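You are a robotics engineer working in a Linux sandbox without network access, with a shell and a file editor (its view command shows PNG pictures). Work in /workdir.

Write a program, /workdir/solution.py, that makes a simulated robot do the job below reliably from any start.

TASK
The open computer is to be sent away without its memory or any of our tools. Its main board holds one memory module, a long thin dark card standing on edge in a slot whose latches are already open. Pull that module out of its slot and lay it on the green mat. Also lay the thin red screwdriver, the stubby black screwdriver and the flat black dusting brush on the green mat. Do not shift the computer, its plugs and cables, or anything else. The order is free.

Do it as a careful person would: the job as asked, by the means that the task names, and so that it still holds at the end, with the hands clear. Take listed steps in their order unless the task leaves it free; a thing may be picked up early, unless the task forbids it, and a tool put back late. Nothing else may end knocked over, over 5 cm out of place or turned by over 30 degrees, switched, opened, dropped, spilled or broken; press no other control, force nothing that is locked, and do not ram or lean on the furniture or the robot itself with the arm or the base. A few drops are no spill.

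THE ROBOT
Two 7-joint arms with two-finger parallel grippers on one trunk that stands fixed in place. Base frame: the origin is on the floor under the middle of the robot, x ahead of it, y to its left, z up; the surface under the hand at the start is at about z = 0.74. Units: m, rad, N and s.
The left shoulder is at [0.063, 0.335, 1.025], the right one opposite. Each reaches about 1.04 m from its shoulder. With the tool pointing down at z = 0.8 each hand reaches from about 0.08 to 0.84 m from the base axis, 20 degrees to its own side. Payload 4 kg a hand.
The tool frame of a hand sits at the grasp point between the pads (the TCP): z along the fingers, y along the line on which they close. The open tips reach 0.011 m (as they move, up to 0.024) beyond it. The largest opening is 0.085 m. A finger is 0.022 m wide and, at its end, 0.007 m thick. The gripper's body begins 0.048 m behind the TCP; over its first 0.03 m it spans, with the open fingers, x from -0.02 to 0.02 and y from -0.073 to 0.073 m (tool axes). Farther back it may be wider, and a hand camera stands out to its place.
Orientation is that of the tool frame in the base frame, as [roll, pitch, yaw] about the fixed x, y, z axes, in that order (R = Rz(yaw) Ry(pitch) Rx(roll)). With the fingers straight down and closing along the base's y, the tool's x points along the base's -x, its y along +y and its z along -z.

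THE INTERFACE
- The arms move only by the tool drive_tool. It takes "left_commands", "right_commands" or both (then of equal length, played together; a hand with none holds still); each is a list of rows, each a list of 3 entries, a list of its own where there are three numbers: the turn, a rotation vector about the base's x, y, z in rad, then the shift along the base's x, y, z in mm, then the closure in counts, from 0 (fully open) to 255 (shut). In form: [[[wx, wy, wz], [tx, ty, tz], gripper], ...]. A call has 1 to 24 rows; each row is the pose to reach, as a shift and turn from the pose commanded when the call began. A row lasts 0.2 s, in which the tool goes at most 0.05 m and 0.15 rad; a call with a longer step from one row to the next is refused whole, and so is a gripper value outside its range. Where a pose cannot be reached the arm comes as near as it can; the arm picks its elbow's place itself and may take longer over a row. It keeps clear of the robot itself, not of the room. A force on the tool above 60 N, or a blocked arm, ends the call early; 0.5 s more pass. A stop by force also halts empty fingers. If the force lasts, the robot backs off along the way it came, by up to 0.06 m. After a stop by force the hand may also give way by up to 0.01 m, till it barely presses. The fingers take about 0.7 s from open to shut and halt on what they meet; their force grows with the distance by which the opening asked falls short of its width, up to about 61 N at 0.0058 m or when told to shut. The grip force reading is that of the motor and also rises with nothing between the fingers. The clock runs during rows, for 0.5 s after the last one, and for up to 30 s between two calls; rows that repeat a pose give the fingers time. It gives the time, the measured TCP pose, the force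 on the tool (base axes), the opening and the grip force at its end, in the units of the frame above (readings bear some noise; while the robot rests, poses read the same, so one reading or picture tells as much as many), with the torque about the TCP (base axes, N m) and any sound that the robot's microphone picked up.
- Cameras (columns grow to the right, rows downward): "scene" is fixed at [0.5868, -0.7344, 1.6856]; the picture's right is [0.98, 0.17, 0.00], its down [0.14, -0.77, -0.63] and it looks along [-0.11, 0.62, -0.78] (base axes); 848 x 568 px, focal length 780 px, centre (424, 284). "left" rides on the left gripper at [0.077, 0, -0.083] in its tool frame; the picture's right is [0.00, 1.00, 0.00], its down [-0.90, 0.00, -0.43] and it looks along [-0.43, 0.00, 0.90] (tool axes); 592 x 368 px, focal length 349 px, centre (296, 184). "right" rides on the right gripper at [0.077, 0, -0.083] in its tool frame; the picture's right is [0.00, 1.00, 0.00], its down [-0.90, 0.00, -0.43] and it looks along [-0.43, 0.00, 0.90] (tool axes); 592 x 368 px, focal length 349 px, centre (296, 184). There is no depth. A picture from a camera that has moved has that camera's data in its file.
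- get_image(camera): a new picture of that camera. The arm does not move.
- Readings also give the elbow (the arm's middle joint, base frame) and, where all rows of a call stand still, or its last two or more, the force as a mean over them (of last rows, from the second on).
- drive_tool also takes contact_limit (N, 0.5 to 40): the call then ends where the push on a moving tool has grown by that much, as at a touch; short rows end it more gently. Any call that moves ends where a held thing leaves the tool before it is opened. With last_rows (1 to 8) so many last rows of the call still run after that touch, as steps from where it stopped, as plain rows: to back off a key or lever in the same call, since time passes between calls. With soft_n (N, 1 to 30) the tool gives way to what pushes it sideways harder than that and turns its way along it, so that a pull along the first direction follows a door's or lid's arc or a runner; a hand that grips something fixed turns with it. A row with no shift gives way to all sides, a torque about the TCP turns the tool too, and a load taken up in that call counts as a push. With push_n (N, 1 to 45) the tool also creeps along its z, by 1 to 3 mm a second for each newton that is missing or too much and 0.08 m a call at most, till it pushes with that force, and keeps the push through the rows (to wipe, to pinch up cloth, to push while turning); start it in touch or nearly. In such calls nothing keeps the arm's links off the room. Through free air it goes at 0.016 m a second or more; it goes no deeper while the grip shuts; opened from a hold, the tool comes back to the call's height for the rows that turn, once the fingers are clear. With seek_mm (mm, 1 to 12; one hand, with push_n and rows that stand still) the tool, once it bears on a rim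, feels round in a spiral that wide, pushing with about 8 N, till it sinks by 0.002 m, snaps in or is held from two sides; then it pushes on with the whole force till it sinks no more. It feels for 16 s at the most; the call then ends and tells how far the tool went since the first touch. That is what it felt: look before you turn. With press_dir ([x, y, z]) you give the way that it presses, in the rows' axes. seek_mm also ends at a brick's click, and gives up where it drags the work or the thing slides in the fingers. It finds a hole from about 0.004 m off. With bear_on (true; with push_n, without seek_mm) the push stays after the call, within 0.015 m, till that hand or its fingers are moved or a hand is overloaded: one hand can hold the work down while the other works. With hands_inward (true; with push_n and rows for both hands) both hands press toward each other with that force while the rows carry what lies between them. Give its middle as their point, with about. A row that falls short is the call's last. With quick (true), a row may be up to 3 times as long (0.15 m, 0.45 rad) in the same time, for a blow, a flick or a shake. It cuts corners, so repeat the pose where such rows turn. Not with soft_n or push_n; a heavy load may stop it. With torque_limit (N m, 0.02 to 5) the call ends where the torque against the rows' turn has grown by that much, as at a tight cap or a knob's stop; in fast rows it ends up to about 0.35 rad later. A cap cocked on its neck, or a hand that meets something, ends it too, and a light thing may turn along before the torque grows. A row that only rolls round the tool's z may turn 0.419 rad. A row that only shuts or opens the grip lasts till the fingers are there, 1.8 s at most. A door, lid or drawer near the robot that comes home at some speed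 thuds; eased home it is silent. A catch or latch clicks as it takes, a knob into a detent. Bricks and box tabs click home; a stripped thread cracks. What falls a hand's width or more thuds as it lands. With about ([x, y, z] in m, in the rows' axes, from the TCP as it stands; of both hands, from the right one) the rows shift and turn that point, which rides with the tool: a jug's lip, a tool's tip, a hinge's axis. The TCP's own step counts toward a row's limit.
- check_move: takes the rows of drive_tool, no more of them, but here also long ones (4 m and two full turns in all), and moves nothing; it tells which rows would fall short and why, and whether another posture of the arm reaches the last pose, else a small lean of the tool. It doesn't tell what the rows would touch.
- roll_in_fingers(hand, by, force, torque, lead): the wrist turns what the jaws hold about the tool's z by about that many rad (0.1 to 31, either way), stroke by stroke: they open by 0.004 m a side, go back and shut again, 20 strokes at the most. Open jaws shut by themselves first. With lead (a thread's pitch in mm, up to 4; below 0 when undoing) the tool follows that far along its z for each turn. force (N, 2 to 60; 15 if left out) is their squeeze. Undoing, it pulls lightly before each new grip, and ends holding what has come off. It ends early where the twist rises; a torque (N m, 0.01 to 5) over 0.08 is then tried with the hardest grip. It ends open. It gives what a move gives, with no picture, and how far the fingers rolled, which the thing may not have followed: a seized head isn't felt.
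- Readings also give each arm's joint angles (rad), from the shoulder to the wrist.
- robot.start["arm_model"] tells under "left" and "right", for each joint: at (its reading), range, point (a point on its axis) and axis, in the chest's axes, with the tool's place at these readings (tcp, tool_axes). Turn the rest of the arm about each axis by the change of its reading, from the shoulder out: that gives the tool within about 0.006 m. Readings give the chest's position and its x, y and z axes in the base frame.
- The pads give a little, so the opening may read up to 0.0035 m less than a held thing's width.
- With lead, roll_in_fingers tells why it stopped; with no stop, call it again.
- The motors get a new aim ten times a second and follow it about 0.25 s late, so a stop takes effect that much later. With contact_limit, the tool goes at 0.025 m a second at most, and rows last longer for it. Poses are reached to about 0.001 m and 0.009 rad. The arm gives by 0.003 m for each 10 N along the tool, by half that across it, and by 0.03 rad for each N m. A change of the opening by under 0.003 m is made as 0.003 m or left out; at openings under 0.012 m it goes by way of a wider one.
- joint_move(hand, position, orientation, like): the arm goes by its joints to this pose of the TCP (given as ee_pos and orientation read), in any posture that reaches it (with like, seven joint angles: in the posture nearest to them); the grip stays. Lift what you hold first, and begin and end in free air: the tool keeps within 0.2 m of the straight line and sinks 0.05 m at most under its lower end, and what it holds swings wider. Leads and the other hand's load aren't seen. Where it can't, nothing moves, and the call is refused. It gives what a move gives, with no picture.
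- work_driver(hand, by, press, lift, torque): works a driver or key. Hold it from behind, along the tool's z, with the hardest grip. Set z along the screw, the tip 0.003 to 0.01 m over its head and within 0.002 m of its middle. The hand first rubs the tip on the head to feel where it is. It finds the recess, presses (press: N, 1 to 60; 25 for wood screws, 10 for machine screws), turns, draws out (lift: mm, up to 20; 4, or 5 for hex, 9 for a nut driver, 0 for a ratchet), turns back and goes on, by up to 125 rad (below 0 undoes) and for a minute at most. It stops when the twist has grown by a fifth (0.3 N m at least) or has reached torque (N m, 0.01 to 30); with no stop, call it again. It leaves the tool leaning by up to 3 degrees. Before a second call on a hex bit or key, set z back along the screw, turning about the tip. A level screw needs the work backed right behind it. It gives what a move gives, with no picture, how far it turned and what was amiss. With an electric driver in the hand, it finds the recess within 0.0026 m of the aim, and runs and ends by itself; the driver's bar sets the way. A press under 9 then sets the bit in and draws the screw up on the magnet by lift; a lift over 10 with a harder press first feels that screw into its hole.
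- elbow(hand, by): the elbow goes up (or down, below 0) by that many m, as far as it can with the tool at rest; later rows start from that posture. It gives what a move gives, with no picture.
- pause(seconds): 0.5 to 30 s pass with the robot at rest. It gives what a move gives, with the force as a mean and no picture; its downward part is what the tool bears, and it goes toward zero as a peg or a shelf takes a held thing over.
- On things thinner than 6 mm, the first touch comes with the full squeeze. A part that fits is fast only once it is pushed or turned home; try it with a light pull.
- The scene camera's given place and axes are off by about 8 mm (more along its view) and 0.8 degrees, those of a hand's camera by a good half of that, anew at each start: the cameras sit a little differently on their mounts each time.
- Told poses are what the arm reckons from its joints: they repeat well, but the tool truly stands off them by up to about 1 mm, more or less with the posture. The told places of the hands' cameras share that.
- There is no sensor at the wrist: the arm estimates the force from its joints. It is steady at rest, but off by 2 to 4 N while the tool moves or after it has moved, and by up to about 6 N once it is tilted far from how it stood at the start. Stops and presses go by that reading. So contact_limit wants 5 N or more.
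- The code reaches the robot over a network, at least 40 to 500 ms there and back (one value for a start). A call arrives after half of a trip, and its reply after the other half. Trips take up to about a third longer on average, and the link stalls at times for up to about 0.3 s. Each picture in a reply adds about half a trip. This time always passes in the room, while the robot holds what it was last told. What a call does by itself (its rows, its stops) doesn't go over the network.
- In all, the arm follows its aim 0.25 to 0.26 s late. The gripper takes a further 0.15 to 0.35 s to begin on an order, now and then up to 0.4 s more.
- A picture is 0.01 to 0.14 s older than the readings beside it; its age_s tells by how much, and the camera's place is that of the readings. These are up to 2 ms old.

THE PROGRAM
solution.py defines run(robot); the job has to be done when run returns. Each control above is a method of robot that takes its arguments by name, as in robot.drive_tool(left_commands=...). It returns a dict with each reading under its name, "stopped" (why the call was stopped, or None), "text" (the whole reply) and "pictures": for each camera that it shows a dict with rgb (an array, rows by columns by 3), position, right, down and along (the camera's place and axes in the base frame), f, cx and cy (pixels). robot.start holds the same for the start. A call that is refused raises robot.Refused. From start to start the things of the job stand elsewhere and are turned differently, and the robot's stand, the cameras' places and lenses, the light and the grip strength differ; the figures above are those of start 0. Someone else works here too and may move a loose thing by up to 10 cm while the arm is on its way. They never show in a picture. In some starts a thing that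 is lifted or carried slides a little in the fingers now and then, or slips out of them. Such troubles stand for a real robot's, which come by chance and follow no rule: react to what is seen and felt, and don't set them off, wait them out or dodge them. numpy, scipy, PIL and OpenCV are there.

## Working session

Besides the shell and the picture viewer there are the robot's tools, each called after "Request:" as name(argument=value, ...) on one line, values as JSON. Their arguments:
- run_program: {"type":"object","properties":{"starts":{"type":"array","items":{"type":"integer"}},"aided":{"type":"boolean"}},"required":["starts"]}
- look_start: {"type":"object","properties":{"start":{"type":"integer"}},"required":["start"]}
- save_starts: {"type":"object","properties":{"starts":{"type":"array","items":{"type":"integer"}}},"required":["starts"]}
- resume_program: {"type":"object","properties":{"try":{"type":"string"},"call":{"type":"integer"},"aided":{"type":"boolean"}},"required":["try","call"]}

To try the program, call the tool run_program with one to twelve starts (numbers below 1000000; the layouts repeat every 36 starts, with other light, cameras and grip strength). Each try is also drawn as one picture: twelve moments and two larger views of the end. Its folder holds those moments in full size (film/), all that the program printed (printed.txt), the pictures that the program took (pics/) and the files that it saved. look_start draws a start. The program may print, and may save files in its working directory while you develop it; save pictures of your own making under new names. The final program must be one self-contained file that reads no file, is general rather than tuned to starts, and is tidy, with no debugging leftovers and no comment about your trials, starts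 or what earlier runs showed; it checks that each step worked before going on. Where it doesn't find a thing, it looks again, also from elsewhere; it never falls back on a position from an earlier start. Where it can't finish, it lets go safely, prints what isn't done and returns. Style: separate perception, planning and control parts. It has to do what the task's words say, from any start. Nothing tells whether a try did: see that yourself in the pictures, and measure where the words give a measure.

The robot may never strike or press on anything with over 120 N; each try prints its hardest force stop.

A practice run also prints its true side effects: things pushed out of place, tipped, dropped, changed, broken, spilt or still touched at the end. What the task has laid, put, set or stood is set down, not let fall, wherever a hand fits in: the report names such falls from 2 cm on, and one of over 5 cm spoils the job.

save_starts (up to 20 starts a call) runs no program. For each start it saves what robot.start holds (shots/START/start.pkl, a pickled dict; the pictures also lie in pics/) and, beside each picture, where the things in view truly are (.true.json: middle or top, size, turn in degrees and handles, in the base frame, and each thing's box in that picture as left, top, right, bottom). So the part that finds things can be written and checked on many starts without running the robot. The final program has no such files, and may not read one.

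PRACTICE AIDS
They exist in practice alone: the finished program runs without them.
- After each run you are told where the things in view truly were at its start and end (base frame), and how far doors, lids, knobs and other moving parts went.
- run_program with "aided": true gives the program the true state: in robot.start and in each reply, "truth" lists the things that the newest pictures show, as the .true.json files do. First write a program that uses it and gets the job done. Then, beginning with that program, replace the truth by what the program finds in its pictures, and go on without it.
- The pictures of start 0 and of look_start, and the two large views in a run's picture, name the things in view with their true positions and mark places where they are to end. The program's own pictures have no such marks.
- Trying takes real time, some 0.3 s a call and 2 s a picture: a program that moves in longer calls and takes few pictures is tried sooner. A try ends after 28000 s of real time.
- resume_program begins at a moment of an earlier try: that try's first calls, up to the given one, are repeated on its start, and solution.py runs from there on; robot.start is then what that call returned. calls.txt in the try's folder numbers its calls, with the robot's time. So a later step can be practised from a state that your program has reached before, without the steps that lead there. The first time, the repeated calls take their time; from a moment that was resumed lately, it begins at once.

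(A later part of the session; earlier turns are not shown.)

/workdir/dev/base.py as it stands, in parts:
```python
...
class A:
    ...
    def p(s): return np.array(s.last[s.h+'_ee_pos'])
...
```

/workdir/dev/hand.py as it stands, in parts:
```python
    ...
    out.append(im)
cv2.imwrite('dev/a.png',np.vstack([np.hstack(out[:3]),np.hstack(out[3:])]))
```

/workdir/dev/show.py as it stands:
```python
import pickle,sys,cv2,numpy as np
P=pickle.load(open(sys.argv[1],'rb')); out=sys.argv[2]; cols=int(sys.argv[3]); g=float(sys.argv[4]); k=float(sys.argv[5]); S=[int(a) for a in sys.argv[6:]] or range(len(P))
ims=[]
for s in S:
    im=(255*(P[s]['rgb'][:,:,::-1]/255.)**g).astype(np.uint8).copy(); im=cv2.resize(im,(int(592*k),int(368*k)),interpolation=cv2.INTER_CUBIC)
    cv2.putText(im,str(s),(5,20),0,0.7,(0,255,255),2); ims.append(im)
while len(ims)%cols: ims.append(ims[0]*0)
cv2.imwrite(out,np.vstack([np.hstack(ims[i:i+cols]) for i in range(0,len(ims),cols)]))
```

View /workdir/runs/003_start1/film.png

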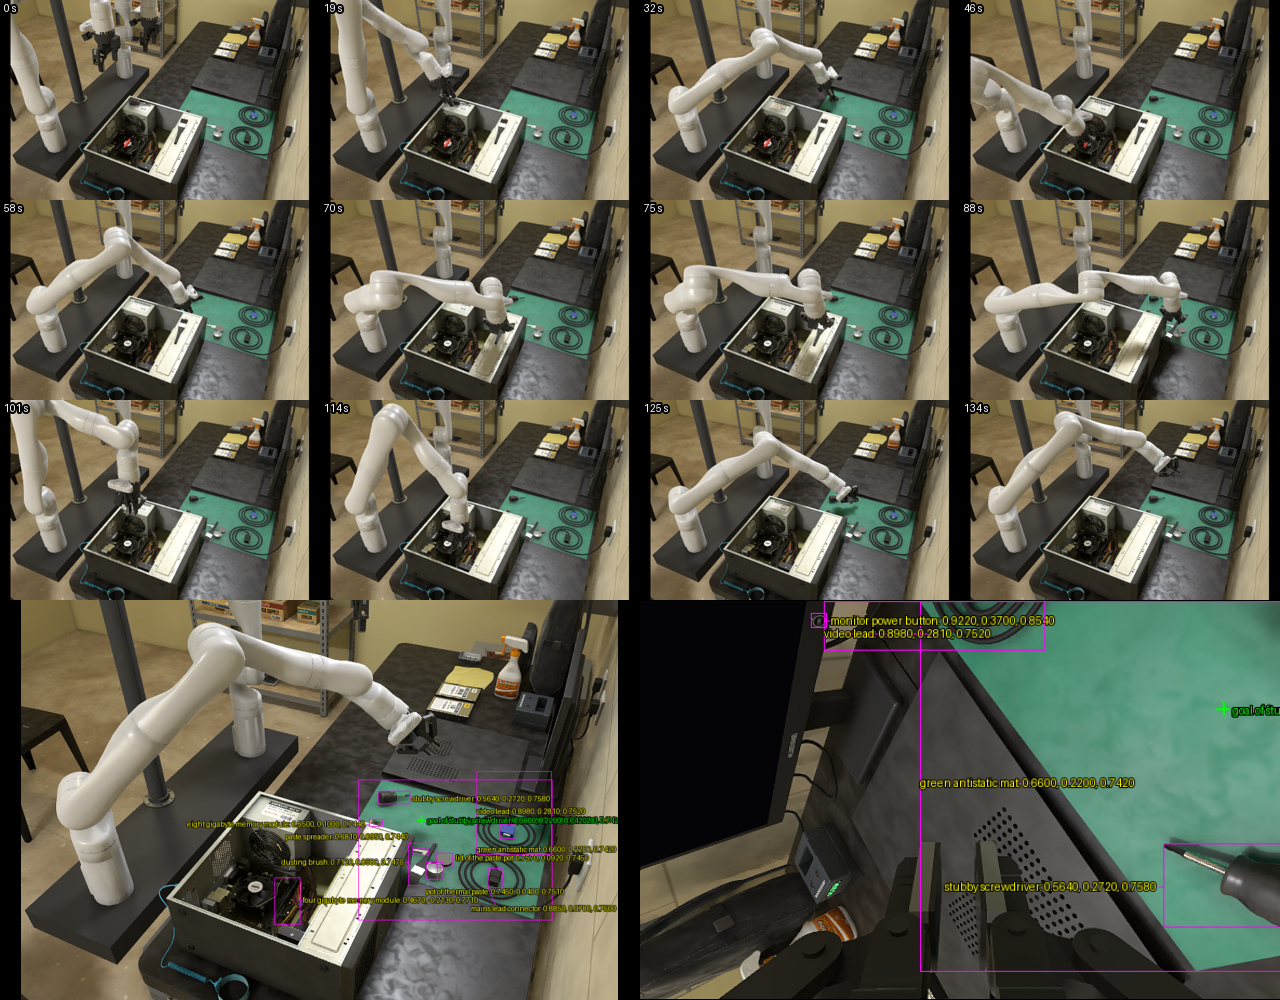

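```bash
cd /workdir; mkdir -p src; cat > src/10_camera.py <<'E'
# ======================================================================
# Perception: cameras and stereo
# ======================================================================

class View:
    """One picture with its camera's pose, corrected for how the camera sits on its mount."""

    def __init__(self, picture, opening, mount=np.zeros(6)):
        self.rgb = np.ascontiguousarray(picture["rgb"], dtype=np.uint8)
        self.size = self.rgb.shape[1::-1]
        self.f = float(picture["f"])
        self.K = np.array([[self.f, 0, picture["cx"] - 0.5], [0, self.f, picture["cy"] - 0.5], [0, 0, 1]])
        self.told_position = np.array(picture["position"], float)
        told = np.column_stack([picture["right"], picture["down"], picture["along"]])
        self.told_axes = Rotation.from_matrix(told).as_matrix()
        self.opening = opening
        self.tone = cv2.GaussianBlur((self.rgb.astype(np.float32) / 255) ** 0.6, (0, 0), 0.7)
        self.grey = self.tone.mean(axis=2)
        self.set_mount(mount)

    def set_mount(self, mount):
        self.position = self.told_position + self.told_axes @ mount[:3]
        self.axes = self.told_axes @ turn(mount[3:])
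        self.clear = self._clear_of_fingers(mount)

    def _clear_of_fingers(self, mount):
        """Mask of the pixels that the hand's own fingers leave free."""
        mask = np.ones(self.grey.shape, np.uint8)
        origin, axes = CAMERA_AT + CAMERA_AXES @ mount[:3], CAMERA_AXES @ turn(mount[3:])
        margin = 0.002 if mount.any() else 0.008
        for box in finger_boxes(self.opening):
            corners = np.array(list(itertools.product(*[(lo - margin, hi + margin) for lo, hi in box])))
            pixels = (corners - origin) @ axes @ self.K.T
            pixels = pixels[:, :2] / np.maximum(pixels[:, 2:], 0.01)
            cv2.fillConvexPoly(mask, cv2.convexHull(pixels.astype(np.int32)), 0)
        return mask

    def project(self, points):
        pixels = (points - self.position) @ (self.axes @ self.K.T)
        return pixels[..., :2] / np.maximum(pixels[..., 2:], 1e-3)

    def rays(self, pixels):
        pixels = np.asarray(pixels, float)
        ones = np.ones(pixels.shape[:-1] + (1,))
        return unit(np.concatenate([pixels, ones], axis=-1) @ (self.axes @ np.linalg.inv(self.K)).T)

    def at_height(self, pixels, z):
        """Where the rays through these pixels meet the height z."""
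        rays = self.rays(pixels)
        return self.position + rays * ((z - self.position[2]) / np.minimum(rays[..., 2], -0.05))[..., None]

    def from_level(self, z):
        """Homography from (x, y) on the level z to pixels."""
        plane = np.column_stack([(1, 0, 0), (0, 1, 0), np.array([0, 0, z]) - self.position])
        return self.K @ self.axes.T @ plane

    def sees(self, points):
        return sample(self.clear, self.project(points), cv2.INTER_NEAREST) > 0


def sample(image, pixels, mode=cv2.INTER_LINEAR):
    """The image's values at an array of pixel positions; zero outside it."""
    flat = np.clip(pixels, -9, 9000).astype(np.float32).reshape(-1, 2)
    padded = np.concatenate([flat, np.zeros((256 - len(flat) % 256, 2), np.float32)])
    values = cv2.remap(image, padded.reshape(-1, 256, 2), None, mode)
    return values.reshape((-1,) + image.shape[2:])[:len(flat)].reshape(pixels.shape[:-1] + image.shape[2:])


def match_features(views):
    """Feature matches between all pairs of views, as view numbers and rays in the cameras' own axes."""
    sift = cv2.SIFT_create(1500, contrastThreshold=0.015, enable_precise_upscale=True)
    found = []
    for view in views:
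        keys, codes = sift.detectAndCompute((255 * view.grey).astype(np.uint8), view.clear)
        pixels = np.array([key.pt + (1,) for key in keys]).reshape(-1, 3)
        found.append((unit(pixels @ np.linalg.inv(view.K).T), codes))
    pairs, rays = [], []
    for i, j in itertools.combinations(range(len(views)), 2):
        if min(len(found[i][0]), len(found[j][0])) < 2:
            continue
        for best, second in cv2.BFMatcher().knnMatch(found[i][1], found[j][1], k=2):
            if best.distance < 0.72 * second.distance:
                pairs.append((i, j))
                rays.append((found[i][0][best.queryIdx], found[j][0][best.trainIdx]))
    return np.array(pairs, int).reshape(-1, 2), np.array(rays).reshape(-1, 2, 3)


def calibrate_mount(views):
    """Shift and turn of a hand camera on its mount that make matched rays meet; None if unsure."""
    pairs, own_rays = match_features(views)
    positions = np.array([view.told_position for view in views])[pairs]
    axes = np.array([view.told_axes for view in views])[pairs]

    def misses(mount):
        origins = positions + axes @ mount[:3]
        rays = np.einsum("nkij,nkj->nki", axes, own_rays @ turn(mount[3:]).T)
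        base = origins[:, 1] - origins[:, 0]
        spread = np.sqrt((np.cross(base[:, None], rays) ** 2).sum(axis=(1, 2))) + 1e-9
        return views[0].f * (base * np.cross(rays[:, 0], rays[:, 1])).sum(axis=1) / spread

    mount = np.zeros(6)
    for tolerance in (6.0, 2.0, 0.8, 0.4):
        good = np.abs(misses(mount)) < 4 * tolerance
        if good.sum() < 80:
            return None
        mount = optimize.least_squares(lambda m: np.concatenate([misses(m)[good], 30 * m]), mount,
                                       loss="cauchy", f_scale=tolerance, x_scale=0.01).x
    return mount


def sweep_heights(view, others, levels):
    """For each pixel of a view, the height at which the other views look most like it (NaN if none)."""
    def mean(image):
        return cv2.blur(image, (7, 7))

    own_mean = mean(view.grey)
    own_spread = np.maximum(mean(view.grey ** 2) - own_mean ** 2, 0)
    likeness = np.zeros((len(levels),) + view.grey.shape, np.float32)
    for k, z in enumerate(levels):
        to_level = np.linalg.inv(view.from_level(z))
        count = np.zeros_like(view.grey)
        for other in others:
            warp = other.from_level(z) @ to_level
            grey = cv2.warpPerspective(other.grey, warp, view.size, flags=cv2.INTER_LINEAR | cv2.WARP_INVERSE_MAP)
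            seen = cv2.warpPerspective(other.clear, warp, view.size, flags=cv2.INTER_NEAREST | cv2.WARP_INVERSE_MAP)
            seen = cv2.erode(seen, np.ones((7, 7), np.uint8))
            grey_mean = mean(grey)
            spread = np.maximum(mean(grey * grey) - grey_mean ** 2, 0)
            shared = mean(grey * view.grey) - grey_mean * own_mean
            likeness[k] += seen * np.maximum(2 * shared / (spread + own_spread + 4e-5), 0)
            count += seen
        likeness[k] /= np.maximum(count, 2)
    best = np.clip(likeness.argmax(axis=0), 1, len(levels) - 2)
    below, peak, above = (np.take_along_axis(likeness, best[None] + k, 0)[0] for k in (-1, 0, 1))
    between = 0.5 * (above - below) / np.maximum(2 * peak - above - below, 1e-6)
    sure = (peak > 0.55) & (peak >= np.maximum(above, below)) & (view.clear > 0)
    return np.where(sure, levels[best] + between * (levels[1] - levels[0]), np.nan).astype(np.float32)


def stereo_cloud(views, low, high, step):
    """Points between two heights on which several views agree."""
    levels = np.arange(low, high, step)
    heights = []
    for view in views:
        others = sorted((v for v in views if v is not view), key=lambda v: norm(v.position - view.position))
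        heights.append(sweep_heights(view, others[:3], levels))
    cloud = []
    for view, height in zip(views, heights):
        rows, columns = np.nonzero(np.isfinite(height))
        points = view.at_height(np.column_stack([columns, rows]), height[rows, columns])
        votes = sum(np.abs(sample(h, v.project(points), cv2.INTER_NEAREST) - points[:, 2]) < step
                    for v, h in zip(views, heights) if v is not view)
        cloud.append(points[votes >= 2])
    return np.concatenate(cloud)


E
cat > src/00_head.py <<'E'
"""Clear an open computer of its memory module and three tools, and lay them on the green mat."""
import itertools

import cv2
import numpy as np
from numpy.linalg import norm
from scipy import ndimage, optimize
from scipy.spatial.transform import Rotation

UP = np.array([0.0, 0.0, 1.0])


def unit(vectors):
    return vectors / np.maximum(norm(vectors, axis=-1, keepdims=True), 1e-12)


def turn(vector):
    return Rotation.from_rotvec(np.array(vector, float)).as_matrix()


CAMERA_AT = np.array([0.077, 0.0, -0.083])
CAMERA_AXES = np.column_stack([(0, 1, 0), (-0.9028, 0, -0.43), (-0.43, 0, 0.9028)])


def tip_reach(opening):
    """How far the fingertips stand out beyond the grasp point at this opening."""
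    return np.sqrt(0.0572 ** 2 - (opening / 2 - 0.0055) ** 2) - 0.0328


def finger_boxes(opening):
    """Both fingers with their links, as (x, y, z) ranges in the tool frame."""
    half, tip = opening / 2, tip_reach(opening)
    one = [((-0.011, 0.011), (half, half + 0.008), (tip - 0.020, tip)),
           ((-0.011, 0.011), (half, half + 0.014), (tip - 0.038, tip - 0.020)),
           ((-0.020, 0.020), (half, half + 0.034), (tip - 0.060, tip - 0.038)),
           ((-0.020, 0.020), (0.0, 0.073), (-0.080, tip - 0.060))]
    return one + [(x, (-y[1], -y[0]), z) for x, y, z in one]


E
cat > dev/t1.py <<'E'
exec(open('src/00_head.py').read()+open('src/10_camera.py').read())
import pickle,time
P=pickle.load(open('runs/002_start0/right.pkl','rb'))
V=[View(p,p['opening']) for p in P]
t=time.time(); m=calibrate_mount(V[:15]); print(m*1000,time.time()-t)
for v in V: v.set_mount(m)
t=time.time(); c=stereo_cloud(V[7:12],0.735,0.85,0.002); print(len(c),time.time()-t)
res=0.0005; x0,y0=0.40,-0.36
ij=((c[:,:2]-[x0,y0])/res).astype(int); ok=((ij>=0)&(ij<400)).all(1)
H=np.zeros((400,400)); np.maximum.at(H,(ij[ok,1],ij[ok,0]),c[ok,2])
im=cv2.applyColorMap((np.clip((H-0.75)/0.08,0,1)*255).astype(np.uint8),cv2.COLORMAP_TURBO); im[H==0]=0
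im=cv2.resize(im,None,fx=2.5,fy=2.5,interpolation=cv2.INTER_NEAREST)
for k in range(0,1000,100): cv2.putText(im,'%.2f'%(x0+k/5000),(k,12),0,0.4,(255,255,255)); cv2.putText(im,'%.2f'%(y0+k/5000),(0,k),0,0.4,(255,255,255)); im[k,::5]=255; im[::5,k]=255
cv2.imwrite('dev/a.png',im)
cv2.imwrite('dev/b.png',np.vstack([np.hstack([(V[i].tone[:,:,::-1]*255*(0.5+0.5*np.dstack([V[i].clear,V[i].clear,V[i].clear*0+1]))).astype(np.uint8) for i in r]) for r in ((14,16),(18,22))]))
E
python3 dev/t1.py
```

```text
[ 3.46228647 -1.74471778 -4.04494397  0.93900734 -3.35172226 -3.20335539] 3.9564433097839355
288701 5.669029474258423
```

View /workdir/dev/a.png

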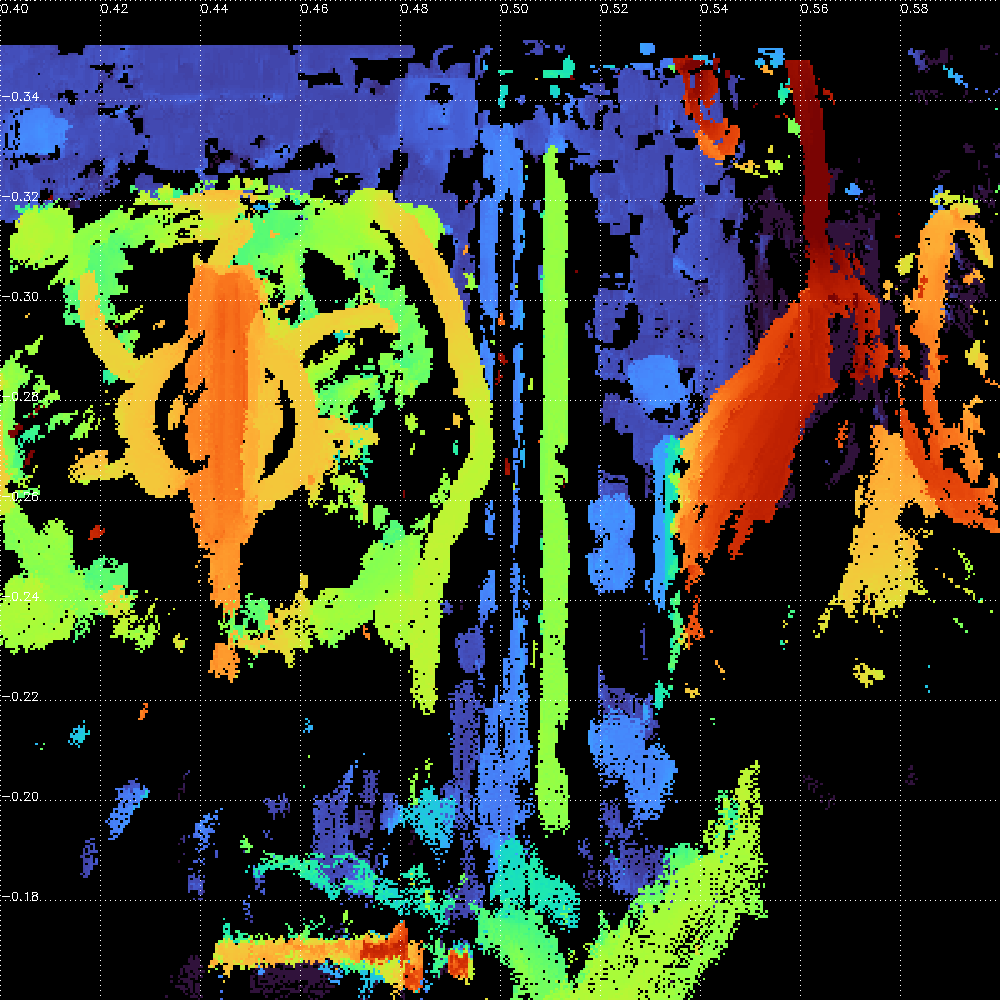

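View /workdir/dev/b.png

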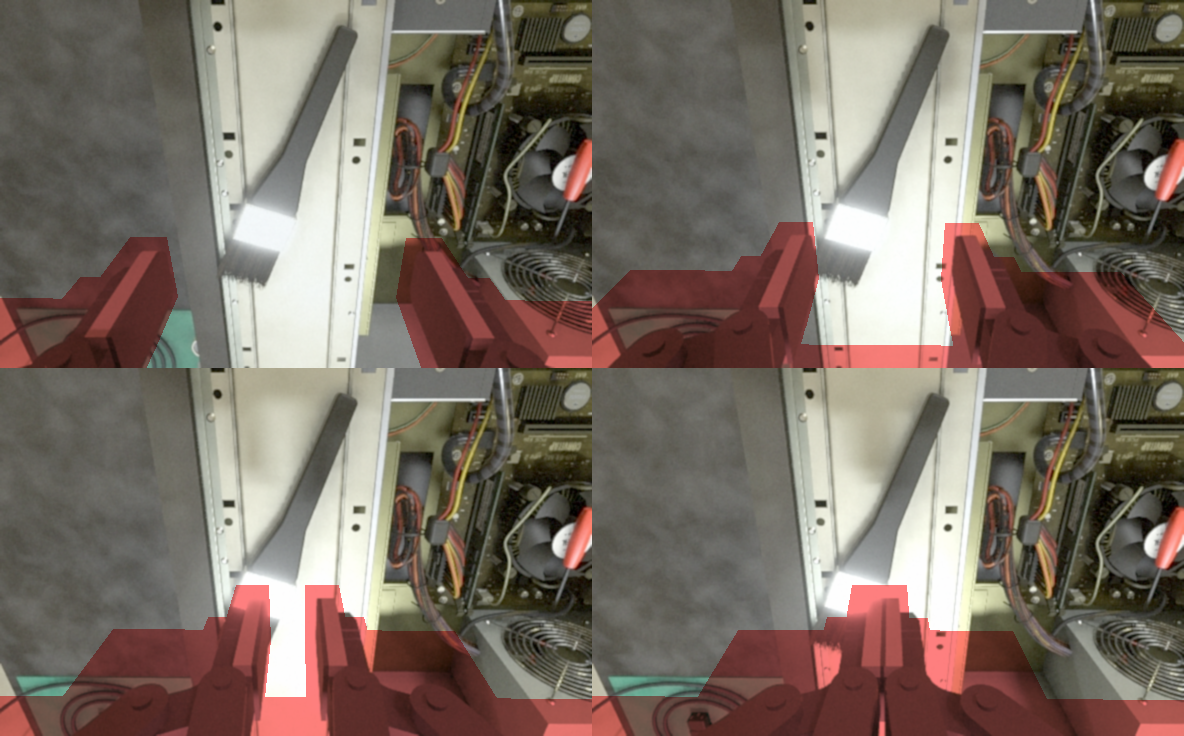

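```bash
cd /workdir; cat > dev/t2.py <<'E'
exec(open('src/00_head.py').read()+open('src/10_camera.py').read())
import pickle,time
P=pickle.load(open('runs/002_start0/right.pkl','rb'))
Q=[p for p in pickle.load(open('runs/003_start0/right.pkl','rb')) if p['cam']=='right']
m=np.array([3.5,-1.65,-4.2,1,-3.4,-3.2])/1000
def strip(p,c,yaw):
    v=View(p,p['opening'],m); u=np.array([np.cos(np.radians(yaw)),np.sin(np.radians(yaw)),0]); w=np.cross(UP,u)
    a,b=np.meshgrid(np.arange(-90,90,1/8)/1000,np.arange(-25,25,1/8)/1000)
    im=(sample(v.tone,v.project(np.array(c)+a[...,None]*u+b[...,None]*w),cv2.INTER_CUBIC)[:,:,::-1].clip(0,1)*255).astype(np.uint8).copy()
    for k in range(0,1440,80): im[::4,k]=(0,255,0); cv2.putText(im,str(k//8-90),(k,12),0,0.45,(0,0,255))
    for k in range(40,400,80): im[k,::4]=(0,255,0)
    return im
cv2.imwrite('dev/a.png',np.vstack([strip(P[14],[0.686,-0.318,0.911],68),strip(P[13],[0.385,-0.129,0.9115],-105),strip(P[11],[0.445,-0.258,0.8075],90)]))
print(len(Q))
E
python3 dev/t2.py; python3 dev/show.py runs/003_start0/right.pkl dev/b.png 3 0.7 1 1 2 4 7 9 11 12 14 17 20 21 23 26 27 30
```

```text
42
```

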